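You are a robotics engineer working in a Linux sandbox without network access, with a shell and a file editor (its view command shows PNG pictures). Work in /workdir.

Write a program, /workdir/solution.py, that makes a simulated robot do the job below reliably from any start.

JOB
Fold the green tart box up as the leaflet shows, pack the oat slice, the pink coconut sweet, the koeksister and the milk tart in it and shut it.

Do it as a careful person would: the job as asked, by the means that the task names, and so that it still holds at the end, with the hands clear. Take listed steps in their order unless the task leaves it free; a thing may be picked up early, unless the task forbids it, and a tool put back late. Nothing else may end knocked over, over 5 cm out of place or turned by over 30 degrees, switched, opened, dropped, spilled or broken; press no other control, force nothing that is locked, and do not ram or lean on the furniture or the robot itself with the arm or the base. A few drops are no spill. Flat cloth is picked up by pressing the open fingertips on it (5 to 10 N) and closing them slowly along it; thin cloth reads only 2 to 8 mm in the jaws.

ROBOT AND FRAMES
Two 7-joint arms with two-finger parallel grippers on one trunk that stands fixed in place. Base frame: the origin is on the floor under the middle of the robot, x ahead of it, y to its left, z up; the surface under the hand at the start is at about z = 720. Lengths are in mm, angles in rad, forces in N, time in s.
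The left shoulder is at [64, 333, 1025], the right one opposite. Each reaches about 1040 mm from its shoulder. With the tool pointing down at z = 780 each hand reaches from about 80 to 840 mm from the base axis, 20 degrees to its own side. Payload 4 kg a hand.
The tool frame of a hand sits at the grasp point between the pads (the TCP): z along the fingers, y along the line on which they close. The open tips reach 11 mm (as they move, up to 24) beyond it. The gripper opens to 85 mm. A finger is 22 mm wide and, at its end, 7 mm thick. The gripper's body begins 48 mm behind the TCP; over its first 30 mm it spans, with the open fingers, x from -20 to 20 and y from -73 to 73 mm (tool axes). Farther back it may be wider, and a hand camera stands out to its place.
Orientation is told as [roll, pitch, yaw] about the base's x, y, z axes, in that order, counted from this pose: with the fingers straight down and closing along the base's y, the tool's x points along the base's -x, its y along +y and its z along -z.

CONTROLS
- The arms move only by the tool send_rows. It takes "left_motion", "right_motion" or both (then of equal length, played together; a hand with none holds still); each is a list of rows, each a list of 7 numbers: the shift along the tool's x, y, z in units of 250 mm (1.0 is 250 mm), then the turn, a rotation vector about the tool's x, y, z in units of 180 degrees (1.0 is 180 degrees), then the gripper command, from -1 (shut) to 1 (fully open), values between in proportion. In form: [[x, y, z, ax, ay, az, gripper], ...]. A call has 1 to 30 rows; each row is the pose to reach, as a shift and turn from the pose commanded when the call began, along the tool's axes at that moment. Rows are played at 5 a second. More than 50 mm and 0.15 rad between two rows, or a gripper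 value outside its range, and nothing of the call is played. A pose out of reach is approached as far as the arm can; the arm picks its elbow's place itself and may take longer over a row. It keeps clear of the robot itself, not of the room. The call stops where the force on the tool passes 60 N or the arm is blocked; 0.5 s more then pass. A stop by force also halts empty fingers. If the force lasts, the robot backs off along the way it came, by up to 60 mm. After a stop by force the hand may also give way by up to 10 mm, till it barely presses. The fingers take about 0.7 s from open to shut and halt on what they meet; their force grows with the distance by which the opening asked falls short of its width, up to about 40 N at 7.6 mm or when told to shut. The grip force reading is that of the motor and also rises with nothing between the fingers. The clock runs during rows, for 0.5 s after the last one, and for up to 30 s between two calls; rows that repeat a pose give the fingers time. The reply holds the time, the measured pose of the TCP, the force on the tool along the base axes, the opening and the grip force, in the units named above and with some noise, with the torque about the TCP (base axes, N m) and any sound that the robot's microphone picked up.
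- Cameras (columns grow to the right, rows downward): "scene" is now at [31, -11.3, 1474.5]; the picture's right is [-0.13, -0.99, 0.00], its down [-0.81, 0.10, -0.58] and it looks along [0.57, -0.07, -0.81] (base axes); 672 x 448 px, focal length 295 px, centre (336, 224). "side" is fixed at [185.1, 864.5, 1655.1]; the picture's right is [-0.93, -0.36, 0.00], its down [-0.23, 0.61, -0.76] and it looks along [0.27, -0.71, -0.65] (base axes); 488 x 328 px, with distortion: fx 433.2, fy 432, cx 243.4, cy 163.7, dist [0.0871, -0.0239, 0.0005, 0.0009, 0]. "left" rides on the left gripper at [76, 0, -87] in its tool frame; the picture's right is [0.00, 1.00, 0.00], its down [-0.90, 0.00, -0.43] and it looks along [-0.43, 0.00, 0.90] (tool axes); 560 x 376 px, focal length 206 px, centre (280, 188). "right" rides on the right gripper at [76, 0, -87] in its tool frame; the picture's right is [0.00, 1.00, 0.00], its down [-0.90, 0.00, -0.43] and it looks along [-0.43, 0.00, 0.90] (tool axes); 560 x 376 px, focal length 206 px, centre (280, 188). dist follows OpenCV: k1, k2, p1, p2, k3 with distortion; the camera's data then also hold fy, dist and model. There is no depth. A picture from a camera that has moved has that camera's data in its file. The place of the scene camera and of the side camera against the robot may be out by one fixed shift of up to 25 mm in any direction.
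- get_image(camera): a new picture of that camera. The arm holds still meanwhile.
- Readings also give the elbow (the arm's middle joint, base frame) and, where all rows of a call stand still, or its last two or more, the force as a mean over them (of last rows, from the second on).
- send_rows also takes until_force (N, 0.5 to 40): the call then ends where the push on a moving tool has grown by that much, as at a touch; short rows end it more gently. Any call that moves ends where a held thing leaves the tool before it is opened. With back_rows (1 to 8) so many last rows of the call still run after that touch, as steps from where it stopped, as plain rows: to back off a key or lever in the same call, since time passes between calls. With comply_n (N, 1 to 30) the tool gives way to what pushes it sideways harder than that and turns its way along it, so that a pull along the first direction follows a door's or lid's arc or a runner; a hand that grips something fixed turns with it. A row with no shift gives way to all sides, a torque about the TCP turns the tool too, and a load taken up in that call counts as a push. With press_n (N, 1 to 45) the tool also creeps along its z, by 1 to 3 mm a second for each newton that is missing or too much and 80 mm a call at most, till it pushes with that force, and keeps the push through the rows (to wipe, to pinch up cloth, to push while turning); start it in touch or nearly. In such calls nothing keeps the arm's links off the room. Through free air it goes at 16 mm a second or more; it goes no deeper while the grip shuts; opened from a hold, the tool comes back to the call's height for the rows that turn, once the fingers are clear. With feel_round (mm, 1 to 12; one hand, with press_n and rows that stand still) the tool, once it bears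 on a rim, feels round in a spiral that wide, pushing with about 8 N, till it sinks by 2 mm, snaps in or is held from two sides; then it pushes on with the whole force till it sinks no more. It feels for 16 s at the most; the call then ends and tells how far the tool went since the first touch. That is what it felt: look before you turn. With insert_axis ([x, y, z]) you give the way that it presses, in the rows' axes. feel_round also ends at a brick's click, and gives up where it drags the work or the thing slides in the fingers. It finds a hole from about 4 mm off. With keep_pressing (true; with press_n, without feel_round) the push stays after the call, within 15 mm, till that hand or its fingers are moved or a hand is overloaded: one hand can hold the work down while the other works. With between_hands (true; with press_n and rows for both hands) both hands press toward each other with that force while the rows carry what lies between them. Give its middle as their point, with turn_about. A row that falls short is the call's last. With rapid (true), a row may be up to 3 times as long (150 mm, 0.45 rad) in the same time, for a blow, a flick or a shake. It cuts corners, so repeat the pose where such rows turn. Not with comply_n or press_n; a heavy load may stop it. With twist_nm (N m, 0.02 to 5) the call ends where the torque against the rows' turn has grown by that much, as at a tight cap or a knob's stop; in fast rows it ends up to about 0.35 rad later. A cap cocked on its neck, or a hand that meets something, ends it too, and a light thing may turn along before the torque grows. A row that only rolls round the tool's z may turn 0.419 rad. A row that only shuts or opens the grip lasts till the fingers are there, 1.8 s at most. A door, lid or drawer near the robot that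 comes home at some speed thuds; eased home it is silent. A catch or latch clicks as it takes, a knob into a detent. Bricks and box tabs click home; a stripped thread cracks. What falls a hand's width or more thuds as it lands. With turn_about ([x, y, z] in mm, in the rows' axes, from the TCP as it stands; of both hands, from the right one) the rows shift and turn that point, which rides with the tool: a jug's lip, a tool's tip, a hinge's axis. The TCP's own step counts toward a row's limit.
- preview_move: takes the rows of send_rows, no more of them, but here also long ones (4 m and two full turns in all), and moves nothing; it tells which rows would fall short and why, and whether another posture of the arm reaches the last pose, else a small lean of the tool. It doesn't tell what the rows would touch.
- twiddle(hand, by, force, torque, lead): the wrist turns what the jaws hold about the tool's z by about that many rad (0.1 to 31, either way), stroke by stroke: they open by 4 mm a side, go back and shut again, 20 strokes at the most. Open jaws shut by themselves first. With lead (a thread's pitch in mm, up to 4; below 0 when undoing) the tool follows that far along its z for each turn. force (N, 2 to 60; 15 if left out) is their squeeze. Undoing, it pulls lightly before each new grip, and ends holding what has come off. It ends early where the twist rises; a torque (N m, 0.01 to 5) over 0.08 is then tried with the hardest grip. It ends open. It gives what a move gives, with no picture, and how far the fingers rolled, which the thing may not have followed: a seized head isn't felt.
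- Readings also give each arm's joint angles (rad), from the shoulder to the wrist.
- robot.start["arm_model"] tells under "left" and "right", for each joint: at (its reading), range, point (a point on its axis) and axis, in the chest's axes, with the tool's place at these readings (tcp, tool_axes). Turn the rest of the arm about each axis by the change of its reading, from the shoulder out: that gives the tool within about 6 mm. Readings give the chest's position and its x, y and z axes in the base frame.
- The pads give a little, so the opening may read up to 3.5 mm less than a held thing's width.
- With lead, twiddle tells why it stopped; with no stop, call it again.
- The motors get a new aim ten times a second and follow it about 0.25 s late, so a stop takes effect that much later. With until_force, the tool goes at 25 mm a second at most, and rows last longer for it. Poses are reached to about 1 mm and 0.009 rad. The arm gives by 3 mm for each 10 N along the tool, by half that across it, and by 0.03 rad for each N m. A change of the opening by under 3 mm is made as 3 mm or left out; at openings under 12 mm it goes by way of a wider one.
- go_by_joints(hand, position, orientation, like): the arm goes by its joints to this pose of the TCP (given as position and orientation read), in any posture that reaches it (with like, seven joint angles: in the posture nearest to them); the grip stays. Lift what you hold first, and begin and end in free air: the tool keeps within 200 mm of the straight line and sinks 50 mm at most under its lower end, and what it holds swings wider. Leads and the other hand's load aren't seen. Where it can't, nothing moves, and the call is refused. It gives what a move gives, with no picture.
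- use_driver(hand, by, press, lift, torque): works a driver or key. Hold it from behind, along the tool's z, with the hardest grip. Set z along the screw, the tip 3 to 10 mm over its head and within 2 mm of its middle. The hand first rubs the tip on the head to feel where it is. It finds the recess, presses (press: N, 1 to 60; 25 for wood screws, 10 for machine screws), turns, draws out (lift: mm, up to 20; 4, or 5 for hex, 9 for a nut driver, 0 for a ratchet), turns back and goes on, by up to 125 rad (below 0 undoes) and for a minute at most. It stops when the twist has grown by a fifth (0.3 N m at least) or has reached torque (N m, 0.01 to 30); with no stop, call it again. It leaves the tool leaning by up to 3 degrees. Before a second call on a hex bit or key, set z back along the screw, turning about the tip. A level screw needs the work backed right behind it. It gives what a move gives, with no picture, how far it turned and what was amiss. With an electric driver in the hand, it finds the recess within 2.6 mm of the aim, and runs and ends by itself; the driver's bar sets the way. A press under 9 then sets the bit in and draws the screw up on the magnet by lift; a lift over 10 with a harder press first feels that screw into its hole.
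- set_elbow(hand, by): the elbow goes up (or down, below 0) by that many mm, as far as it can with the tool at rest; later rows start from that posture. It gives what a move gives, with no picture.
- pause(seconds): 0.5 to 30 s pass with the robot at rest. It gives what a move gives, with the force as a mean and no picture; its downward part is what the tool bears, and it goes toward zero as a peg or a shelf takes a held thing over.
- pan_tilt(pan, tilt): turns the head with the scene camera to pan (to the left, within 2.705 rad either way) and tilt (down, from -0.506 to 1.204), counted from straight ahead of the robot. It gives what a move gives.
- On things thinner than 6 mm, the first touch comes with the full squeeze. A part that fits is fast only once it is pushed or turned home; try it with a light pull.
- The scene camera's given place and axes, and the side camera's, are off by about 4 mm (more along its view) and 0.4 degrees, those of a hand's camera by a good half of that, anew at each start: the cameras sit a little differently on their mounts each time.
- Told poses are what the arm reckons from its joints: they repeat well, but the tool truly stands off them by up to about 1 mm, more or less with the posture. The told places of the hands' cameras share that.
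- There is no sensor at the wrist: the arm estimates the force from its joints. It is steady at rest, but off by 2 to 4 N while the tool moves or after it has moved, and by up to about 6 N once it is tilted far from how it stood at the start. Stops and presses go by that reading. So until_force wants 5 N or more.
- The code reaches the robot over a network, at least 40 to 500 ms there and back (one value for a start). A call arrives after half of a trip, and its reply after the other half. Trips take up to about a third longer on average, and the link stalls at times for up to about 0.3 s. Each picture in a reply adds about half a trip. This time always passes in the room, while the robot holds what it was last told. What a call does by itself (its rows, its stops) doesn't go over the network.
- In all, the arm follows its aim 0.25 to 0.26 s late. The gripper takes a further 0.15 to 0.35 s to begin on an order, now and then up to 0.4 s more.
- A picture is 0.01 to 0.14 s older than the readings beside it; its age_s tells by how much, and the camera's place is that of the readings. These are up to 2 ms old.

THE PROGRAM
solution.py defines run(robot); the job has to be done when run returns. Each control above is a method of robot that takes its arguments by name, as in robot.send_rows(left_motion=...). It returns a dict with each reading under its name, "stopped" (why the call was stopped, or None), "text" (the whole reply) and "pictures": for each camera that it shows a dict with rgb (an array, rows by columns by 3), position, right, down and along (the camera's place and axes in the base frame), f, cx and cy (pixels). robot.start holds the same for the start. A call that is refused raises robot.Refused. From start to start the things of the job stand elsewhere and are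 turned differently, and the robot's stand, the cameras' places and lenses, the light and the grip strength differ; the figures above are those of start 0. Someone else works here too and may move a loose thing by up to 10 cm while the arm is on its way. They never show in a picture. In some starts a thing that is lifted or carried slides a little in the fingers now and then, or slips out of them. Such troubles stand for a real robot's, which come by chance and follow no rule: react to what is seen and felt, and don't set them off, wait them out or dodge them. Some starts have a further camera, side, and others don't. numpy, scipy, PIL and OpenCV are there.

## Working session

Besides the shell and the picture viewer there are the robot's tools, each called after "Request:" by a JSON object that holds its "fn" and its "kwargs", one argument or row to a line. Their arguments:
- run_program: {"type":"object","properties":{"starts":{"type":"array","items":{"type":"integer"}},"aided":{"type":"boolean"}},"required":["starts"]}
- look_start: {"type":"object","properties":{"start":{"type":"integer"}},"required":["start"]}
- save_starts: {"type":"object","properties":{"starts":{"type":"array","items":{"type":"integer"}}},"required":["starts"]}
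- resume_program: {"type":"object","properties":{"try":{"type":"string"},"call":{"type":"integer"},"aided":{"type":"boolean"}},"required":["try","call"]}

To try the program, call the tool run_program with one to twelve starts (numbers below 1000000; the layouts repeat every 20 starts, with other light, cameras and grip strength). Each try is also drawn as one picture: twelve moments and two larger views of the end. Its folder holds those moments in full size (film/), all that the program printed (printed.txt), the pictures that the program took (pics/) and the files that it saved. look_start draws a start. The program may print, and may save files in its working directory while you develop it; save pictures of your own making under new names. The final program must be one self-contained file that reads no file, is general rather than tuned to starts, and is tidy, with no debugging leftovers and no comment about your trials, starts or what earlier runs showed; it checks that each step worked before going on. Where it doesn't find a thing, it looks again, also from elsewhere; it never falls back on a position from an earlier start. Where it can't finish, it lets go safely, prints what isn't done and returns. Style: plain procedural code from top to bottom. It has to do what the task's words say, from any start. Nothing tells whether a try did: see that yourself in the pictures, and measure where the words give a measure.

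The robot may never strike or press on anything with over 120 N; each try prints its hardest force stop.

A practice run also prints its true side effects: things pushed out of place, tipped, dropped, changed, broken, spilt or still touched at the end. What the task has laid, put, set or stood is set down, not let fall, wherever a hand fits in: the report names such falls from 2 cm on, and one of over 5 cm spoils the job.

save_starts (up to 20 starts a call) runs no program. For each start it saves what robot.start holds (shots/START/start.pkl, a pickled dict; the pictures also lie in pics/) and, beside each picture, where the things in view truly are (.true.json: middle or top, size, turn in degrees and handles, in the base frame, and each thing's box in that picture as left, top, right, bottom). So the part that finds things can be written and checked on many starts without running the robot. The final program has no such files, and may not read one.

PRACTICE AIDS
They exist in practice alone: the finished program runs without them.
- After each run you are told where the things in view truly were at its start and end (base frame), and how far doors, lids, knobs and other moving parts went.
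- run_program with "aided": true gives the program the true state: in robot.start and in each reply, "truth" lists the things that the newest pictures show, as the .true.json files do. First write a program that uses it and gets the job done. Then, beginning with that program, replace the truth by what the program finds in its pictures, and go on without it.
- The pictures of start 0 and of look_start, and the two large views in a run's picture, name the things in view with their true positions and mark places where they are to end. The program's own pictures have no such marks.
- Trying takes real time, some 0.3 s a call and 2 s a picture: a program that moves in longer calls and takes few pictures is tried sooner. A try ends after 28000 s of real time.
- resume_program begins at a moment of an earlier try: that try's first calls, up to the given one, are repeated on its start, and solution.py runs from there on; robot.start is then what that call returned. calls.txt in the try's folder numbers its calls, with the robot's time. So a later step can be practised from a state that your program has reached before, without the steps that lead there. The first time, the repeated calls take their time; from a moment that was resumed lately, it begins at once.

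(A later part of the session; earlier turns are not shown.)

```bash
cd /workdir; cat src/lid.py
```

```text
# ---------------------------------------------------------------- leaflet steps 6 and 7: back wall, wings and flap

def lid_point(back, lid, s, off=0, u=0):
    """The point s along the lid and off its inner face, for these angles of the back wall and the lid."""
    slope = back + lid
    return vec(u, 96.5 + 51.5 * cos(back) + s * cos(slope) - off * sin(slope),
               1.5 + 51.5 * sin(back) + s * sin(slope) + off * cos(slope))


def along_lid(slope):
    """Tool axes that point down a panel which rises at this slope toward the box's back."""
    return tool(180, 90 - slope, V)


def behind_lid(back, lid, s, slope, gap=0, off=0):
    """The pose that lays the back of the fingers against the lid's outer face."""
    return at(lid_point(back, lid, s, -1.5 - off), along_lid(slope), gap, y=gap / 2 + 7)


def look_at_lid(robot, most=30, **creases):
    """Measure the back wall, the lid, which is folded by that many degrees at most, and any further creases."""
    park(robot, 'left')
    inspect(robot, {'back': range(0, 70, 8), 'lid': range(0, most + 1, 6)} | creases)


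def pinching():
    return 1.5 < now['left_gripper_width'] < 7


def grip_front(robot):
    """Hold the box by its front wall, and slide it back to where it lay."""
    def fingers(gap):
        return at((0, -93, 22), tool(0, 35, -U), gap)

    travel(robot, 'right', fingers(36), 100)
    go(robot, 'right', [fingers(gap) for gap in (20, 10, 6, 6, 6, 6, 6)])
    if not 6.5 < now['right_gripper_width'] < 14:
        raise Trouble('the front wall is not between the fingers')
    box.update(home)
    go(robot, 'right', [fingers(6)], 3)


def raise_back(robot):
    """Lift the lid by the flap's edge, get a finger under it, pinch the flap and stand the back wall up by it."""
    def edge(lid, push, lean=3.5, deeper=0, up=0, gap=85):
        axes = tool(180, lean, V)
        return pad_at(lid_point(0, lid, 226 - push, -1.5) + up * UP + deeper * axes[:, 2], axes, gap, V)

    def pinch(back, lid, gap=0, s=200):
        return at(lid_point(back, lid, s), along_lid(back + lid), gap)

    travel(robot, 'left', edge(0, -7, up=10))
    go(robot, 'left', [edge(0, -7, up=-3.5), edge(0, 0, up=-3.5), edge(0, 9, up=-3)], 2.5)
    go(robot, 'left', [edge(lid, 9, up=-3) for lid in (2, 6, 12, 18, 24, 30, 36, 40)], 5)
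    go(robot, 'left', [edge(40, -10, up=-3), edge(25, -25, 20), edge(3, -25, 40)], 10)
    go(robot, 'left', [edge(3, -5, 45), edge(3, 14, 45), edge(15, 0, 48, 22)], 5)
    go(robot, 'left', [edge(25, 0, 50, 24, gap=50), edge(38, 0, 52, 26, gap=20), pinch(0, 38, 10)]
       + [pinch(0, 38)] * 4, 8)
    st('pinched')
    if not pinching():
        raise Trouble('the flap is not between the fingers')
    go(robot, 'left', [pinch(back, 38 - 0.3 * back, s=200 + min(back / 10, 6)) for back in np.linspace(0, 92, 12)], 12)
    wait(robot, 10)
    st('up')
    go(robot, 'left', [pinch(back, 12, s=204) for back in np.linspace(90, 40, 5)] + [pinch(40, 12, 60, 204)] * 5
       + [pinch(40, 12, 60, 260)], 20)


def bend_wing(robot, su):
    """Pinch a wing at its outer end and roll it nearly flat onto the lid, so that it springs back to square."""
    name, back, lid = SIDES[su] + ' wing', box['back'], box['lid']
    along = vec(0, cos(back + lid), sin(back + lid))

    def pinch(angle, gap=0, clear=0):
        tilt = 20 if su < 0 else np.interp(angle, (78, 100), (0, 35))
        out = su * cos(angle) * U + sin(angle) * np.cross(U, along)
        pivot = turn(np.cross(along, out), tilt)
        point = lid_point(back, lid, 156, u=su * 87) + 36.5 * out + pivot @ (2.5 * out - (7 - clear) * along)
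        return at(point, pivot @ tool(180 - su * angle, 90 - back - lid, V), gap)

    start = box[name] if box[name] > 12 else 0
    go(robot, 'left', [pinch(start, 70, 85)])
    go(robot, 'left', [pinch(start, gap) for gap in (70, 50, 30, 10, 0, 0, 0)], 15)
    if not pinching():
        raise Trouble(f'the {name} is not between the fingers')
    go(robot, 'left', [pinch(angle) for angle in np.linspace(start, 158, 20)[1:]], 10)
    wait(robot, 8)
    st('wing')
    go(robot, 'left', [pinch(angle) for angle in np.linspace(150, 100, 7)] + [pinch(100, 20)] * 4
       + [pinch(100, 20, 90)], 15)
    box['flap'] = -18
    look_at_lid(robot, **{name: range(0, 100, 13)})
    if box[name] < 82:
        raise Trouble(f'the {name} does not stay folded')


def bend_flap(robot):
    back, lid = box['back'], box['lid']

    def pinch(angle, gap=0, r=18):
        give = max(angle - 65, 0) / 47
        slope = back + lid + angle - 8 * give
        point = lid_point(back - 6 * give, lid - 2 * give, 183) + r * vec(0, cos(slope), sin(slope))
        return at(point, along_lid(slope), gap)

    go(robot, 'left', [pinch(0, 70, 100)])
    go(robot, 'left', [pinch(0, gap) for gap in (70, 50, 30, 10, 0, 0, 0)], 15)
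    go(robot, 'left', [pinch(angle) for angle in np.linspace(0, 112, 14)[1:]], 12)
    wait(robot, 8)
    st('over')
    held = pinching()
    go(robot, 'left', [pinch(angle) for angle in np.linspace(112, 65, 8)[1:]] + [pinch(65, 40)] * 5
       + [pinch(65, 40, 70)], 12)
    go(robot, 'left', [shifted(aim['left'], 60 * V + 30 * UP)._replace(axes=tool(180))])
    if not held:
        raise Trouble('the flap has slipped out of the fingers')
    box['flap'] = 65
    look_at_lid(robot)


def stand_lid(robot):
    """Push the back wall upright from behind for a while, so that the lid then stands steeply by itself."""
    back, lid = box['back'], box['lid']
    slope = back + lid - 28
    go(robot, 'left', [behind_lid(back, lid, 290, 70, off=10), behind_lid(back, lid, 240, slope + 10, off=30),
                       behind_lid(back, lid, 190, slope, off=22), behind_lid(back, lid, 75, slope, off=12)], 25)
    go(robot, 'left', [behind_lid(*(vec(back, lid, 75, slope) * (1 - k) + vec(93, 20, 83, 60) * k))
                       for k in np.linspace(0, 1, 10)], 6)
    go(robot, 'left', [behind_lid(93, 32, 86, 62)], 3)
    wait(robot, 10)
    st('stood')
    go(robot, 'left', [behind_lid(93 - 55 * k, 32 - 18 * k, 86, 62 - 42 * k) for k in np.linspace(0, 1, 6)]
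       + [behind_lid(38, 14, 86, 20, off=15), behind_lid(38, 14, 240, 30, off=30)], 15)


def fold_lid(robot):
    look_at_lid(robot)
    grip_front(robot)
    inspect(robot)
    if box['back'] < 20:
        raise_back(robot)
        look_at_lid(robot)
        if box['back'] < 20:
            raise Trouble('the back wall does not rise')
    mark('back')
    for su, side in SIDES.items():
        if box[side + ' wing'] < 82:
            bend_wing(robot, su)
    if box['flap'] < 50:
        bend_flap(robot)
    stand_lid(robot)
    release_front(robot)
    park(robot, 'right')
    look_at_lid(robot)
    if box['back'] + box['lid'] > 80:
        raise Trouble('the lid hangs over the box')
```

```bash
cd /workdir; cat src/pack.py; cat src/dev.py
```

```text
# ---------------------------------------------------------------- packing

NUDGE = 3.1         # the smallest change of the opening that the jaws follow
GRASP = 1           # height of the finger ends over a sweet's underside
WALLS = (91.5, 93)  # from the floor's middle to the middle of the walls
RIM = 54            # height of the walls


def find_sweet(robot, sweet):
    """Search before the box, in it and farther round, each from two places. Gives the sighting and its neighbours."""
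    flat = [(BOARD, 0), (0, 0)]
    piled = [(FLOOR + rise, 0) for rise in (0, TALL / 2, TALL - 1)]
    leaning = [(1.5 + sweet.length / 2 * abs(sin(pitch)), pitch) for pitch in range(-66, 67, 12)]
    views = ((0, -300, 90, flat), (0, 20, 90, piled + leaning), (0, -130, 90, flat + leaning + [(RIM, 0)]),
             (0, -270, 130, flat + leaning), (-120, -280, 90, flat), (100, -280, 90, flat))
    for u, v, yaw, stances in views:
        pictures = []
        for aside in (-55, 55):
            travel(robot, 'right', at(vec(u, v, 170) + aside * tool(yaw)[:, 1], tool(yaw), aim['right'].gap))
            pictures.append(look(robot, 'right'))
        note(robot.set_elbow(hand='right', by=200))
        found = sight(pictures, sweet, (u, v), 140, stances)
        if found and (v < 0 or within_walls(found)):
            levels = piled[:1] if within_walls(found) else flat
            others = {other: sight(pictures, other, found.place, 90, levels) for other in SWEETS if other != sweet}
            return found, {other: sighting for other, sighting in others.items() if sighting}
    raise Trouble(f'the {sweet.name} is not to be seen')


def within_walls(found):
    return np.all(np.abs(found.place[:2]) < WALLS)


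def over_sweet(found, shift, height, gap):
    """The pose with the finger ends that high over the sweet's underside, shifted along and across it."""
    axes = lie(found.yaw, np.clip(found.pitch, -35, 35)) @ DOWNWARD
    middle = found.place + lie(found.yaw, found.pitch) @ (shift + TALL / 2 * UP)
    return at(middle + (TALL / 2 - height) * axes[:, 2], axes, gap)


def room_for(pose, neighbours):
    """The least distance from the open fingers to the walls of the box and to the neighbouring sweets."""
    back, x, y, side = np.meshgrid(np.arange(0, 73, 6), np.linspace(-1, 1, 7), np.linspace(0, 1, 6), (-1, 1))
    fingers = np.stack([x * (11 + back / 8), side * (pose.gap / 2 + y * np.interp(back, (18, 51), (8, 31))),
                        reach(pose.gap) - back], -1)
    points = in_box(pose.place + fingers.reshape(-1, 3) @ pose.axes.T)
    room = np.maximum(np.abs(np.max(np.abs(points[:, :2]) - WALLS, 1)) - 5, points[:, 2] - RIM).min()
    for other, sighting in neighbours.items():
        local = (points - sighting.place - TALL / 2 * UP) @ lie(sighting.yaw, 0)
        room = min(room, np.max(np.abs(local) - vec(other.length, other.width, TALL) / 2, 1).min())
    return room


def free_grasp(sweet, found, neighbours):
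    """The turn and the shift of the hand that keep its open fingers best clear of the sweet and of all else."""
    def merit(grasp):
        turned, (along, across, _) = grasp
        room = room_for(over_sweet(*grasp, GRASP, sweet.grip + 6 * NUDGE), neighbours)
        return min(5, room, 8 - abs(across)) - 0.1 * abs(along) - 0.01 * abs(turned.yaw - found.yaw)

    round_ = sweet.length == sweet.width
    yaws = range(30, 181, 15) if round_ and not found.pitch else [found.yaw]
    best = max(((found._replace(yaw=yaw), vec(along, across, 0)) for yaw in yaws
                for along in ((0, -5, 5) if round_ else (0, -6, 6, -12, 12)) for across in (0, -2, 2, -4, 4, -6, 6)),
               key=merit)
    st(f'grasp {best[0].yaw:.0f} {best[1]} {merit(best):.1f}', ())
    if merit(best) < -4:
        raise Trouble(f'there is no room for the fingers beside the {sweet.name}')
    return best


def pick_sweet(robot, sweet, found, shift, grip):
    """Close in on the sweet, look again and shut the jaws on it gently. Tells whether it got that far."""
    opening = sweet.grip + 6 * NUDGE
    travel(robot, 'right', over_sweet(found, shift, 60, opening), 80)
    go(robot, 'right', [over_sweet(found, shift, 32, opening)], 10)
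    if not within_walls(found):
        near = sight([look(robot, 'right')], sweet, found.place, 8, [(found.place[2], found.pitch)])
        if not near:
            return False
        if not found.pitch:
            turned = sweet.length > sweet.width and abs(sin(near.yaw - found.yaw)) > 0.2
            if turned or np.linalg.norm(near.place - found.place) > 6:
                return False
            found = found._replace(place=near.place)
    go(robot, 'right', [over_sweet(found, shift, 30, opening)])
    short = feel_way(robot, 'right', over_sweet(found, shift, GRASP, opening), 2)
    st(f'down {short:.1f}')
    if short > 9:
        return False
    height = GRASP + short
    go(robot, 'right', [over_sweet(found, shift * (1, max(k - 2, 0) / 4, 0), height, grip + k * NUDGE)
                        for k in (5, 4, 3, 2, 1, 0) for _ in range(4)])
    st('grip')
    go(robot, 'right', [over_sweet(found, shift * U, height + 15, grip)], 5)
    return True


def in_jaws(robot, sweet):
    """Where the sweet shows between the fingers, if it does."""
    pose = aim['right']
    ends = in_box(pose.place) - reach(pose.gap) * UP
    stances = [(ends[2] - GRASP - slide, pitch) for slide in (0, 6, 12) for pitch in (0, -20, 20)]
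    return sight([look(robot, 'right')], sweet, ends, 16, stances, 0.62)


def bring_to(robot, spot, height):
    """Carry the sweet to that height over the spot, square over the front wall and clear of the sides."""
    lane = max(in_box(aim['right'].place)[1], -170)
    go(robot, 'right', [above(aim['right'], height),
                        *(at((spot[0], v, height), tool(90), aim['right'].gap) for v in (lane, spot[1]))], 25)


def set_down(robot, sweet, spot):
    """Lower the jaws till the sweet bears, and open them there. Tells whether they got down to the floor."""
    def hand(height, opening=0):
        return at((*spot, height), tool(90), aim['right'].gap + opening)

    go(robot, 'right', [hand(62)], 8)
    for _ in range(3):
        short = feel_way(robot, 'right', hand(FLOOR + GRASP), 3)
        if short < 9 or not in_jaws(robot, sweet):
            break
    st(f'set {short:.1f}')
    go(robot, 'right', [hand(FLOOR + GRASP + short, 3 * NUDGE)] * 6)
    go(robot, 'right', [above(aim['right'], 80)], 15)
    return short < 15


def carry_sweet(robot, sweet):
    """Bring the sweet from wherever it lies to its place in the box, and again if it slips on the way."""
    slips, slipped = 0, False
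    for _ in range(6):
        found, neighbours = find_sweet(robot, sweet)
        if not slipped and not found.pitch and np.linalg.norm(found.place - (*sweet.spot, FLOOR)) < 8:
            return
        found, shift = free_grasp(sweet, found, neighbours)
        if not pick_sweet(robot, sweet, found, shift, sweet.grip - 0.7 * (slips > 1)):
            continue
        spot = sweet.spot + vec(0, shift[0])
        bring_to(robot, spot, 68 + 0.5 * max(abs(found.pitch) - 30, 0))
        slipped = not (in_jaws(robot, sweet) and set_down(robot, sweet, spot))
        if slipped:
            slips += 1
        elif sight([look(robot, 'right')], sweet, sweet.spot, 6, [(FLOOR, 0)]):
            return
    raise Trouble(f'the {sweet.name} is not in its place')


def pack_sweet(robot, sweet):
    park(robot, 'right')
    look_at_lid(robot)
    try:
        carry_sweet(robot, sweet)
    except Trouble:
        if aim['right'].gap <= sweet.grip:      # it may still be in the jaws, which must not open high up
            bring_to(robot, sweet.spot, 68)
            set_down(robot, sweet, sweet.spot)
        raise


# ---------------------------------------------------------------- leaflet step 8: shutting the lid

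def front_tip(v, height, lean):
    """The pose of the shut right fingers with their inner edge at this point of the box's middle plane."""
    return at((0, v, height), tool(90, lean, -V), 0, x=-11)


def lower_lid(robot):
    """Stand the back wall up and push the lid over till its wings are between the sides."""
    back, lid = box['back'], box['lid']
    slope = back + lid - 35
    travel(robot, 'right', front_tip(-115, 35, 30), 100)
    go(robot, 'right', [front_tip(-98.5, 35, 30)], 4)
    go(robot, 'left', [behind_lid(back, lid, 290, 70, off=30), behind_lid(back, lid, 170, slope, off=50),
                       behind_lid(back, lid, 40, slope, off=14)], 25)
    st('behind')
    go(robot, 'left', [behind_lid(back + (90 - back) * k, lid, 40, slope + (55 - slope) * k)
                       for k in np.linspace(0, 1, 8)], 4)
    st('upright')
    go(robot, 'left', [behind_lid(93, 25, 44, 58), behind_lid(93, 35, 47, 60)], 3)
    st('35')
    go(robot, 'left', [behind_lid(93, 45, 50, 62), behind_lid(93, 58, 52, 66)], 2)
    st('58')
    if np.linalg.norm(measured('left').place - aim['left'].place) > 6:
        go(robot, 'left', [behind_lid(93, 30, 44, 58), behind_lid(45, 20, 40, 30)], 6)
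        raise Trouble('the wings do not go in between the sides')


def tuck_flap(robot):
    """Hold the lid low, with one finger on it and one behind the back wall, and steer the flap in."""
    go(robot, 'left', [behind_lid(93, 58, 52, 66, gap) for gap in range(10, 70, 10)]
       + [behind_lid(92, 66, 52, 62, 60)] + [behind_lid(91, 72, 52, 60, gap) for gap in (60, 56, 52, 52, 52)], 2)
    st('backed')
    go(robot, 'right', [front_tip(-125, 45, 30), front_tip(-135, 95, 20), front_tip(-105, 94, 15)], 8)
    go(robot, 'right', [front_tip(-90, 90, 12), front_tip(-76, 84, 10)], 2)
    st('tucked')
    move(robot, 2, right=[front_tip(-79, 59, 10)], left=[behind_lid(91, 81, 52, 60, 50)])
    st('entered')
    go(robot, 'right', [front_tip(-100, 62, 10), front_tip(-105, 105, 10), front_tip(-55, 105, 0)], 6)
    st('caught')
    go(robot, 'right', [front_tip(-55, 75, 0), front_tip(-58, 55, 0)], 3)
    wait(robot, 10)
    st('down')
    move(robot, 10, right=[front_tip(-58, 62, 0), front_tip(-90, 130, 10)],
         left=[behind_lid(91, 81, 52, 60, 65), behind_lid(91, 30, 90, 70, 65, 50)])


def shut_lid(robot):
    park(robot, 'right')
    look_at_lid(robot, 60)
    lower_lid(robot)
    mark('lowered')
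    tuck_flap(robot)
    for hand in HANDS:
        park(robot, hand)
    wait(robot, 5)
    box.update(back=88, lid=92)
    inspect(robot, {'back': range(46, 95, 7), 'lid': range(50, 98, 7), 'flap': (20, 88)})
    if box['back'] < 78 or box['back'] + box['lid'] < 171:
        box['flap'] = 65
        raise Trouble('the lid does not stay shut')


# ---------------------------------------------------------------- the job

def let_go(robot):
    """Take the load off, open the jaws, and draw both hands back and away."""
    for hand in HANDS:
        with suppress(Trouble, robot.Refused):
            go(robot, hand, [measured(hand)], 8)
            set_gap(robot, hand, min(aim[hand].gap + 14, 85))
            go(robot, hand, [shifted(aim[hand], -70 * aim[hand].axes[:, 2])._replace(gap=85)], 8)
        with suppress(Trouble, robot.Refused):
            note(robot.set_elbow(hand=hand, by=200))
            park(robot, hand)


def attempt(robot, step, arguments):
    """Do a step, up to three times. Tells whether it worked."""
    for _ in range(3):
        try:
            step(robot, *arguments)
            return True
        except (Trouble, robot.Refused) as trouble:
            print(f'Setback: {trouble}.')
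            st('at trouble')
            let_go(robot)
    return False


def run(robot):
    steps = [('find the flat box', survey),
             *((f'fold up the {SIDES[su]} side', fold_side, su) for su in (1, -1)),
             *((f'fold in the {ENDS[sv]} ears', fold_ears, sv) for sv in (1, -1)),
             ('roll and lock the front wall', fold_front),
             ('fold the back wall, the wings and the flap', fold_lid),
             *((f'pack the {sweet.name}', pack_sweet, sweet) for sweet in SWEETS),
             ('shut the lid', shut_lid)]
    note(robot.start)
    for hand in HANDS:
        aim[hand] = Pose(None, None, min(now[hand + '_gripper_width'], 85))
        aim[hand] = measured(hand)
    for k, (_, step, *arguments) in enumerate(steps):
        if not attempt(robot, step, arguments):
            print('Not done:', '; '.join(name for name, *_ in steps[k:]) + '.')
            return
    print('The box is folded, packed and shut.')


# ---------------------------------------------------------------- dev only
import pickle
np.set_printoptions(suppress=True, precision=1, linewidth=200)
KEYS = []
_note = note
CALLS = [0]
def note(reply):
    CALLS[0] += 1
    if CALLS[0] > 1500: raise SystemExit('watchdog')
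    ex = [l for l in reply['text'].split('\n') if not l.startswith(('t:', 'left_', 'right_', 'chest', 'head', 'left joints', 'right joints')) and 'as much as was asked' not in l and 'so far' not in l and not l.endswith('can: row 1')]
    if 'pictures' in reply and reply['pictures']: ex = []
    if ex: print(f"  ! #{CALLS[0]}", ' / '.join(ex).replace('; the commanded pose is now the measured one', '').replace('out of reach, approached as far as the arm can', 'OOR')[:160])
    if reply.get('right_elbow', (0, 0))[1] < -385: print('  ELBOW', CALLS[0], reply['right_elbow'])
    return _note(reply)
def truth(name):
    for o in now.get('truth', []):
        if o['name'] == name: return o
ABBR = {'near side': 'ls', 'far side': 'rs', 'near front ear': 'lfe', 'near back ear': 'lbe', 'far front ear': 'rfe', 'far back ear': 'rbe', 'front': 'fw', 'ridge': 'wt', 'inner': 'iw', 'back': 'bw', 'lid': 'l', 'near wing': 'llw', 'far wing': 'rlw', 'flap': 'lf'}
def tangles():
    return {''.join(w[0] for w in o['name'].split()[3:]): o['now'] for o in now.get('truth', []) if 'now' in o and 'tart box' in o['name']}
def ang(keys=None):
    return ' '.join(f'{k}={v:.0f}' for k, v in sorted(tangles().items()) if (k in keys if keys else abs(v) > 1.5))
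QUIET = [False]
def st(tag='', hands=HANDS):
    if QUIET[0]: return
    s = tag
    for h in hands:
        m = measured(h); t = turn(UP, -box['yaw']) @ (m.place + m.axes[:, 2]*reach(m.gap) - vec(box['x'], box['y'], box['z']))
        if t[2] > 170 and abs(m.gap - 85) < 1: continue
        s += f" | {h[0]} " + ','.join(f'{x:.0f}' for x in t) + ' F' + ','.join(f'{x:.0f}' for x in now[h+'_contact_force']) + (f" w{now[h+'_gripper_width']}" if now[h+'_gripper_width'] > 0.5 else '')
    o = truth('green tart box')
    print(f"#{CALLS[0]}", s, ang(KEYS), f"B{o['centre'][0]:.0f},{o['centre'][1]:.0f},{o['yaw']:.0f}" if o else '')
def look(robot, camera):
    rep = note(robot.get_image(camera=camera)); pic = rep['pictures'][camera]
    pickle.dump(dict(pic, truth=rep.get('truth'), box=dict(box)), open(f'p{CALLS[0]:03d}_{camera}.pkl', 'wb'))
    return prepare(pic, camera)
def snap(robot, cam, name):
    pic = look(robot, cam); cv2.imwrite(name + '.png', pic['rgb'][:, :, ::-1]); return pic
def report(names=()):
    o = truth('green tart box'); t = tangles()
    print(f"#{CALLS[0]} seen n{AGREE[0]} {box['x']:.1f},{box['y']:.1f},{box['yaw']:.1f}", f"({o['centre'][0]:.0f},{o['centre'][1]:.0f},{o['yaw']:.0f})" if o else '', *(f"{ABBR[n]} {box[n]:.0f}({t.get(ABBR[n], float('nan')):.0f})" for n in names))
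_inspect = inspect
def inspect(robot, creases={}):
    r = _inspect(robot, creases)
    if creases or not QUIET[0]: report(creases)
    return r
def seen(tag, sweet, s, rival):
    o = truth(sweet.name)
    if s.score < 0.45 and not o: return
    print(f'#{CALLS[0]} {tag} {sweet.name[:4]} {s.score:.2f}/{rival:.2f} {s.place} y{s.yaw:.0f} p{s.pitch}', f"true {in_box(vec(*o['centre'])) - (0, 0, o['size'][2] / 2)} t{o['tilt']}" if o else '')
def mark(name, step=None):
    pickle.dump(dict(**({'step': step} if step else {}), calls=CALLS[0], aim={h: tuple(aim[h]) for h in HANDS}, box=dict(box), home=dict(home), heard=list(heard), now={k: v for k, v in now.items() if k not in ('pictures', 'truth')}), open(f'mark_{name}.pkl', 'wb'))
    print(f'== {name} #{CALLS[0]} t{now["t"]:.0f}')
def restore(robot, state):
    now.update(state['now']); now.update(robot.start); CALLS[0] = state['calls']; box.update(state['box']); home.update(state.get('home', dict(x=600, y=-29, yaw=0))); heard[:] = state['heard']
    for h in HANDS: aim[h] = Pose(np.array(state['aim'][h][0]), np.array(state['aim'][h][1]), state['aim'][h][2])
def pick_state(robot):
    return min(STATES, key=lambda s: abs(s['now']['t'] - robot.start['t']))
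import io, sys
LOG = io.StringIO(); SHOW = ('TROUBLE', 'SUM', 'Setback', 'Not done', 'The ')
_run, _attempt, _fit, STEP = run, attempt, fit, [0]
def fit(*a, **k):
    n = _fit(*a, **k); AGREE[0] = n; return n
AGREE = [0]
def attempt(robot, step, arguments):
    STEP[0] += 1
    if STEP[0] == 1:
        CALLS[0] = 0
        if 'STATES' in globals() and robot.start['t'] > 0: state = pick_state(robot); restore(robot, state); FIRST[0] = state.get('step', globals().get('FROM'))
    if STEP[0] <= FIRST[0] or STEP[0] > globals().get('LAST', 99): return True
    KEYS[:] = {'fold_front': 'fw wt iw ls rs', 'fold_lid': 'bw l llw rlw lf', 'shut_lid': 'bw l llw rlw lf ls rs'}.get(step.__name__, 'none').split()
    r = _attempt(robot, step, arguments); mark(f's{STEP[0]}', STEP[0]); return r
FIRST = [0]
def run(robot):
    OUT = sys.stdout; sys.stdout = LOG
    try:
        if 'body' in globals(): restore(robot, pick_state(robot)); body(robot)
        else: _run(robot)
    except Trouble as e:
        print('TROUBLE', e); st('at trouble')
    finally:
        sys.stdout = OUT; open('log.txt', 'w').write(LOG.getvalue())
        print(*[l[:150] for l in LOG.getvalue().split('\n') if any(k in l[:10] for k in SHOW) or 'body' in globals()][:60], sep='\n')
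```

```bash
cd /workdir; cat src/motion.py src/vision.py
```

```text
"""Fold the tart box as its leaflet shows, pack the four sweets in it and shut the lid.

A model of the card, panel by panel, is fitted to the pictures before and after each step, and all moves are
laid out in the frame of the box that this gives. Creases spring back, so each is bent well past square and
held there a while. Lengths are in mm and angles in degrees.
"""
import re
from collections import defaultdict, namedtuple
from contextlib import suppress

import cv2
import numpy as np
from scipy.optimize import least_squares
from scipy.spatial.transform import Rotation

HANDS = ('left', 'right')
SHOULDER = {'left': np.array([64.0, 333.0]), 'right': np.array([64.0, -333.0])}
DOWNWARD = np.diag([-1.0, 1.0, -1.0])      # tool axes with the fingers straight down
U, V, UP = np.eye(3)

Pose = namedtuple('Pose', 'place axes gap')

now = {}        # the newest readings
aim = {}        # the pose last commanded to each hand
heard = []      # the sounds picked up so far
box = defaultdict(float, z=720.0)       # its place, its crease angles and the cameras' mounting errors
home = {}       # where the box lay at first


class Trouble(Exception):
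    """A step did not go as planned."""


def vec(*numbers):
    return np.array(numbers, float)


def sin(degrees):
    return np.sin(np.radians(degrees))


def cos(degrees):
    return np.cos(np.radians(degrees))


def turn(axis, degrees):
    return Rotation.from_rotvec(axis / np.linalg.norm(axis) * np.radians(degrees)).as_matrix()


def tool(yaw, lean=0, toward=U):
    """Tool axes: pointing down, turned by yaw, then the wrist leaned toward a direction."""
    return turn(np.cross(UP, toward), lean) @ turn(UP, yaw) @ DOWNWARD


def yaw_of(axes):
    """The tool's yaw, within the range that the wrists can turn through."""
    return (np.degrees(np.arctan2(-axes[0, 1] - axes[1, 0], axes[1, 1] - axes[0, 0])) + 30) % 360 - 30


def reach(gap):
    """How far the finger ends stand beyond the TCP at this opening."""
    return 24 - 57.5 * (1 - np.sqrt(1 - ((gap / 2 - 5.6) / 57.5) ** 2))


def in_room(points):
    """Points of the box frame in the base frame. From the floor's middle, U runs to the far side and V backward."""
    return vec(box['x'], box['y'], box['z']) + points @ turn(UP, box['yaw']).T


def in_box(points):
    return (points - vec(box['x'], box['y'], box['z'])) @ turn(UP, box['yaw'])


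def at(point, axes, gap, x=0, y=0):
    """The pose that puts the finger ends, offset by x and y, on a point of the box frame."""
    return Pose(in_room(point - axes @ vec(x, y, reach(gap))), turn(UP, box['yaw']) @ axes, gap)


def measured(hand):
    axes = Rotation.from_euler('xyz', now[hand + '_orientation']).as_matrix() @ DOWNWARD
    return Pose(vec(*now[hand + '_position']), axes, aim[hand].gap)


def shifted(pose, by):
    return pose._replace(place=pose.place + by)


def note(reply):
    now.update(reply)
    for sounds in re.findall(r'heard: (.*)', reply['text']):
        heard.extend(sounds.split(', '))
    return reply


def between(a, b, share):
    spin = Rotation.from_matrix(a.axes.T @ b.axes).as_rotvec()
    return Pose(a.place + (b.place - a.place) * share,
                a.axes @ Rotation.from_rotvec(spin * share).as_matrix(),
                a.gap + (b.gap - a.gap) * share)


def bridge(start, goal, step):
    """Even steps that take the hands together from their start poses to their goals."""
    count = 1
    for hand in HANDS:
        spin = Rotation.from_matrix(start[hand].axes.T @ goal[hand].axes).magnitude()
        way = np.linalg.norm(goal[hand].place - start[hand].place)
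        count = max(count, int(np.ceil(max(way / step, spin / 0.14))))
    return [{hand: between(start[hand], goal[hand], (k + 1) / count) for hand in HANDS} for k in range(count)]


def row_for(start, pose):
    spin = Rotation.from_matrix(start.axes.T @ pose.axes).as_rotvec()
    numbers = [*start.axes.T @ (pose.place - start.place) / 250, *spin / np.pi, np.clip(pose.gap / 42.5 - 1, -1, 1)]
    return [float(number) for number in numbers]


def move(robot, step=40, **paths):
    """Take one hand or both through their lists of poses, at most step mm a row."""
    rows, last = [], dict(aim)
    for k in range(max(map(len, paths.values()))):
        goal = {hand: paths[hand][k] if k < len(paths.get(hand, ())) else last[hand] for hand in HANDS}
        rows += bridge(last, goal, step)
        last = goal
    moving, setbacks = list(paths), 0
    while rows:
        batch = rows[:30]
        reply = note(robot.send_rows(**{hand + '_motion': [row_for(aim[hand], row[hand]) for row in batch]
                                        for hand in moving}))
        stop = reply['stopped']
        short = re.search(r'(left|right) hand out of reach.*?row (\d+).*?short by ([\d.]+) mm', reply['text'])
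        if not stop and not short:
            aim.update(batch[-1])
            rows = rows[30:]
            continue
        row = re.search(r'row (\d+)', reply['text'])
        done = min(int(row[1]), len(batch)) if row else len(batch)
        aim.update(batch[done - 1])
        for hand in HANDS if stop else [short[1]]:
            aim[hand] = measured(hand)
        setbacks += 1
        harmless = 'left the tool' in stop if stop else float(short[3]) < 12
        if not harmless or setbacks > 12:
            raise Trouble(stop or 'a pose is out of reach')
        rows = rows[done - 1 if stop else done:]
        if rows:
            rows[:1] = bridge(aim, rows[0], 25)
        moving = HANDS


def go(robot, hand, poses, step=40):
    move(robot, step, **{hand: poses})


def feel_way(robot, hand, goal, step):
    """Go straight to the goal, unless the hand meets something or loses what it holds. Gives the way left."""
    rows = [row_for(aim[hand], row[hand]) for row in bridge(aim, aim | {hand: goal}, step)]
    stopped = note(robot.send_rows(**{hand + '_motion': rows}, until_force=6))['stopped']
    aim[hand] = measured(hand) if stopped else goal
    return np.linalg.norm(aim[hand].place - goal.place)


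def set_gap(robot, hand, gap):
    go(robot, hand, [aim[hand]._replace(gap=gap)] * 5)
    return now[hand + '_gripper_width']


def wait(robot, seconds):
    note(robot.pause(seconds=seconds))


# ---------------------------------------------------------------- the box and how it is seen

def strip(v0, half0, v1, half1):
    return [(-half0, v0), (half0, v0), (half1, v1), (-half1, v1)]


def blank_panels():
    """For each panel: its parent, a point of its crease, the way it runs from there, and its flat outline."""
    panels = {'floor': (None, (0, 0), V, strip(-96.5, 91.5, 96.5, 91.5)),
              'front': ('floor', (0, -96.5), -V, strip(-96.5, 94, -147.5, 94)),
              'ridge': ('front', (0, -147.5), -V, strip(-147.5, 90.5, -154.5, 90.5)),
              'inner': ('ridge', (0, -154.5), -V, strip(-154.5, 89.5, -203, 86.5)),
              'back': ('floor', (0, 96.5), V, strip(96.5, 92, 148, 92)),
              'lid': ('back', (0, 148), V, strip(148, 87.5, 331, 87.5)),
              'flap': ('lid', (0, 331), V, strip(331, 83, 374, 71))}
    for su, side in SIDES.items():
        panels[side + ' side'] = ('floor', (su * 91.5, 0), su * U,
                                  vec((91.5, -93), (143, -93), (143, 93), (91.5, 93)) * (su, 1))
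        panels[side + ' wing'] = ('lid', (su * 87, 0), su * U,
                                  vec((87, 154.5), (96, 157), (107, 163), (119, 178), (130, 198), (130, 307),
                                      (87, 324)) * (su, 1))
        for sv, end in ENDS.items():
            panels[f'{side} {end} ear'] = (side + ' side', (0, sv * 93), sv * V,
                                           vec((95, 93), (141, 93), (141, 133), (131, 152), (95, 152)) * (su, sv))
    return panels


SIDES = {-1: 'near', 1: 'far'}
ENDS = {-1: 'front', 1: 'back'}
PANELS = blank_panels()


def panel_frames(model):
    """For each panel, the turn and the shift that take its points from the flat blank into the room."""
    frames = {None: (turn(UP, model['yaw']), vec(model['x'], model['y'], model['z'] + 1.5))}
    for name, (parent, crease, way, _) in PANELS.items():
        axes, origin = frames[parent]
        fold, crease = turn(np.cross(way, UP), model[name]), vec(*crease, 0)
        frames[name] = (axes @ fold, origin + axes @ (crease - fold @ crease))
    return frames


def mount_names(camera):
    return [f'{camera} camera {k}' for k in range(6)]


def lens(picture, model):
    """The camera's place and axes, corrected for its mounting error."""
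    error = vec(*(model[name] for name in mount_names(picture['camera'])))
    axes = vec(picture['right'], picture['down'], picture['along'])
    return picture['position'] + error[:3] @ axes, Rotation.from_rotvec(np.radians(error[3:])).as_matrix() @ axes


def project(picture, points, model=box):
    eye, axes = lens(picture, model)
    rays = (points - eye) @ axes.T
    return rays[..., :2] / np.maximum(rays[..., 2:], 1) * picture['f'] + (picture['cx'] - 0.5, picture['cy'] - 0.5)


def sample(image, pixels):
    """The image's values at a grid of pixels; 0 beyond its rim."""
    return cv2.remap(image, np.float32(pixels), None, cv2.INTER_LINEAR)


def prepare(picture, camera):
    """Add maps of how green each pixel is, and of what is card (1), wood (-1) or neither (0)."""
    rgb = cv2.GaussianBlur(np.float32(picture['rgb']), (0, 0), 0.7)
    red, green, blue = cv2.split(rgb)
    hue = (green - red) / (green + red + 20)
    card = (hue > 0.06) & (green > blue)
    wood = (hue < 0.0) & (red - blue > 0.12 * red + 4)
    return dict(picture, camera=camera, tone=np.log(rgb + 12), green=green - red, card=np.float32(card) - wood)


def look(robot, camera):
    return prepare(note(robot.get_image(camera=camera))['pictures'][camera], camera)


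def faces(picture, model):
    """Each panel's face toward the camera, on the flat blank and in the picture, and all of them as a mask."""
    frames, eye = panel_frames(model), lens(picture, model)[0]
    mask = np.zeros(picture['card'].shape, np.uint8)
    found = []
    for name, (*_, outline) in PANELS.items():
        axes, origin = frames[name]
        flat = np.c_[outline, np.full(len(outline), 1.5 * np.sign((eye - origin) @ axes[:, 2]))]
        pixels = project(picture, flat @ axes.T + origin, model)
        cv2.fillPoly(mask, [np.int32(np.clip(pixels, -4000, 4000) * 8)], 1, shift=3)
        found.append((name, flat, pixels))
    return found, mask


def overlap(picture, model):
    """How well the model's shape covers card and spares wood, in pixels."""
    return float(np.sum(picture['card'] * faces(picture, model)[1]))


def edge_marks(picture, model, radius):
    """Points on the model's silhouette, each with its outward normal and the nearest card edge in the picture."""
    found, mask = faces(picture, model)
    frames = panel_frames(model)
    names, points, pixels, normals = [], [], [], []
    for name, flat, corners in found:
        winding = np.sign(cv2.contourArea(np.float32(corners), True))
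        for k in range(len(flat)):
            run = corners[k] - corners[k - 1]
            length = np.linalg.norm(run)
            shares = np.linspace(0, 1, int(min(length, 400) / 4) + 2)[1:-1, None]
            names += [name] * len(shares)
            points.append(flat[k - 1] + shares * (flat[k] - flat[k - 1]))
            pixels.append(project(picture, points[-1] @ frames[name][0].T + frames[name][1], model))
            normals.append(np.tile(winding * vec(run[1], -run[0]) / max(length, 1e-6), (len(shares), 1)))
    points, pixels, normals = np.vstack(points), np.vstack(pixels), np.vstack(normals)
    offsets = np.arange(-radius - 2.5, radius + 2.6, 0.5)
    lines = pixels[:, None] + offsets[:, None] * normals[:, None]
    green, card = sample(picture['green'], lines), sample(picture['card'], lines)
    drop = (green[:, 3:-7] - green[:, 7:-3]) * (card[:, :-10] > 0.5) * (card[:, 10:] < -0.5)
    weights = np.maximum(drop - 0.7 * drop.max(1, keepdims=True), 0)
    weights *= np.abs(offsets[5:-5] - offsets[5:-5][drop.argmax(1), None]) <= 1.5
    outer = sample(1 - mask, (pixels + 2.5 * normals)[:, None])[:, 0] > 0
    keep = outer & (drop.max(1) > 4)
    offset = weights[keep] @ offsets[5:-5] / weights[keep].sum(1)
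    return np.array(names)[keep], points[keep], normals[keep], pixels[keep] + offset[:, None] * normals[keep]


def fit(pictures, spreads, radii=(10, 4, 2.5)):
    """Adjust the named values of the box to the card's edges; gives the number of edge points that agree."""
    names = list(spreads)
    spread, before = vec(*spreads.values()), vec(*(box[name] for name in names))

    def misses(values):
        model = box.copy()
        model.update(zip(names, values))
        frames = panel_frames(model)
        parts = []
        for picture, (panels, points, normals, edges) in zip(pictures, marks):
            placed = np.empty_like(points)
            for name in set(panels):
                placed[panels == name] = points[panels == name] @ frames[name][0].T + frames[name][1]
            parts.append(np.sum((project(picture, placed, model) - edges) * normals, 1))
        return np.r_[radius / 3 * np.arctan(np.concatenate(parts) / (radius / 3)), (values - before) / spread]

    for radius in radii:
        marks = [edge_marks(picture, box, radius) for picture in pictures]
        result = least_squares(misses, vec(*(box[name] for name in names)), x_scale=spread, max_nfev=12)
        box.update(zip(names, result.x))
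    return int(np.sum(np.abs(result.fun[:-len(names)]) < 0.7))


def plan_grid(x0, x1, y0, y1, z, pitch):
    """Points of a level plane: x runs down the rows, y along the columns."""
    x, y = np.meshgrid(np.arange(x0, x1, pitch), np.arange(y0, y1, pitch), indexing='ij')
    return np.dstack([x, y, np.full(x.shape, float(z))])


def match_blank(picture):
    """The place and turn at which the flat blank best fits the picture, and the share of it that is seen there."""
    pitch, half = 4, 100
    grid = plan_grid(350 - pitch * half, 850 + pitch * half, -450 - pitch * half, 450 + pitch * half, box['z'], pitch)
    card = sample(picture['card'], project(picture, grid))
    best = (0.0, 0.0, 0.0, 0.0)
    for yaw in range(-180, 180, 4):
        shape = np.zeros((2 * half + 1,) * 2, np.float32)
        for *_, outline in PANELS.values():
            cv2.fillPoly(shape, [np.int32((outline @ turn(UP, yaw)[:2, :2].T / pitch + half)[:, ::-1] * 8)], 1, shift=3)
        scores = cv2.matchTemplate(card, shape, cv2.TM_CCORR) / shape.sum()
        row, column = np.unravel_index(scores.argmax(), scores.shape)
        best = max(best, (scores.max(), *grid[row + half, column + half, :2], yaw))
    return best
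```

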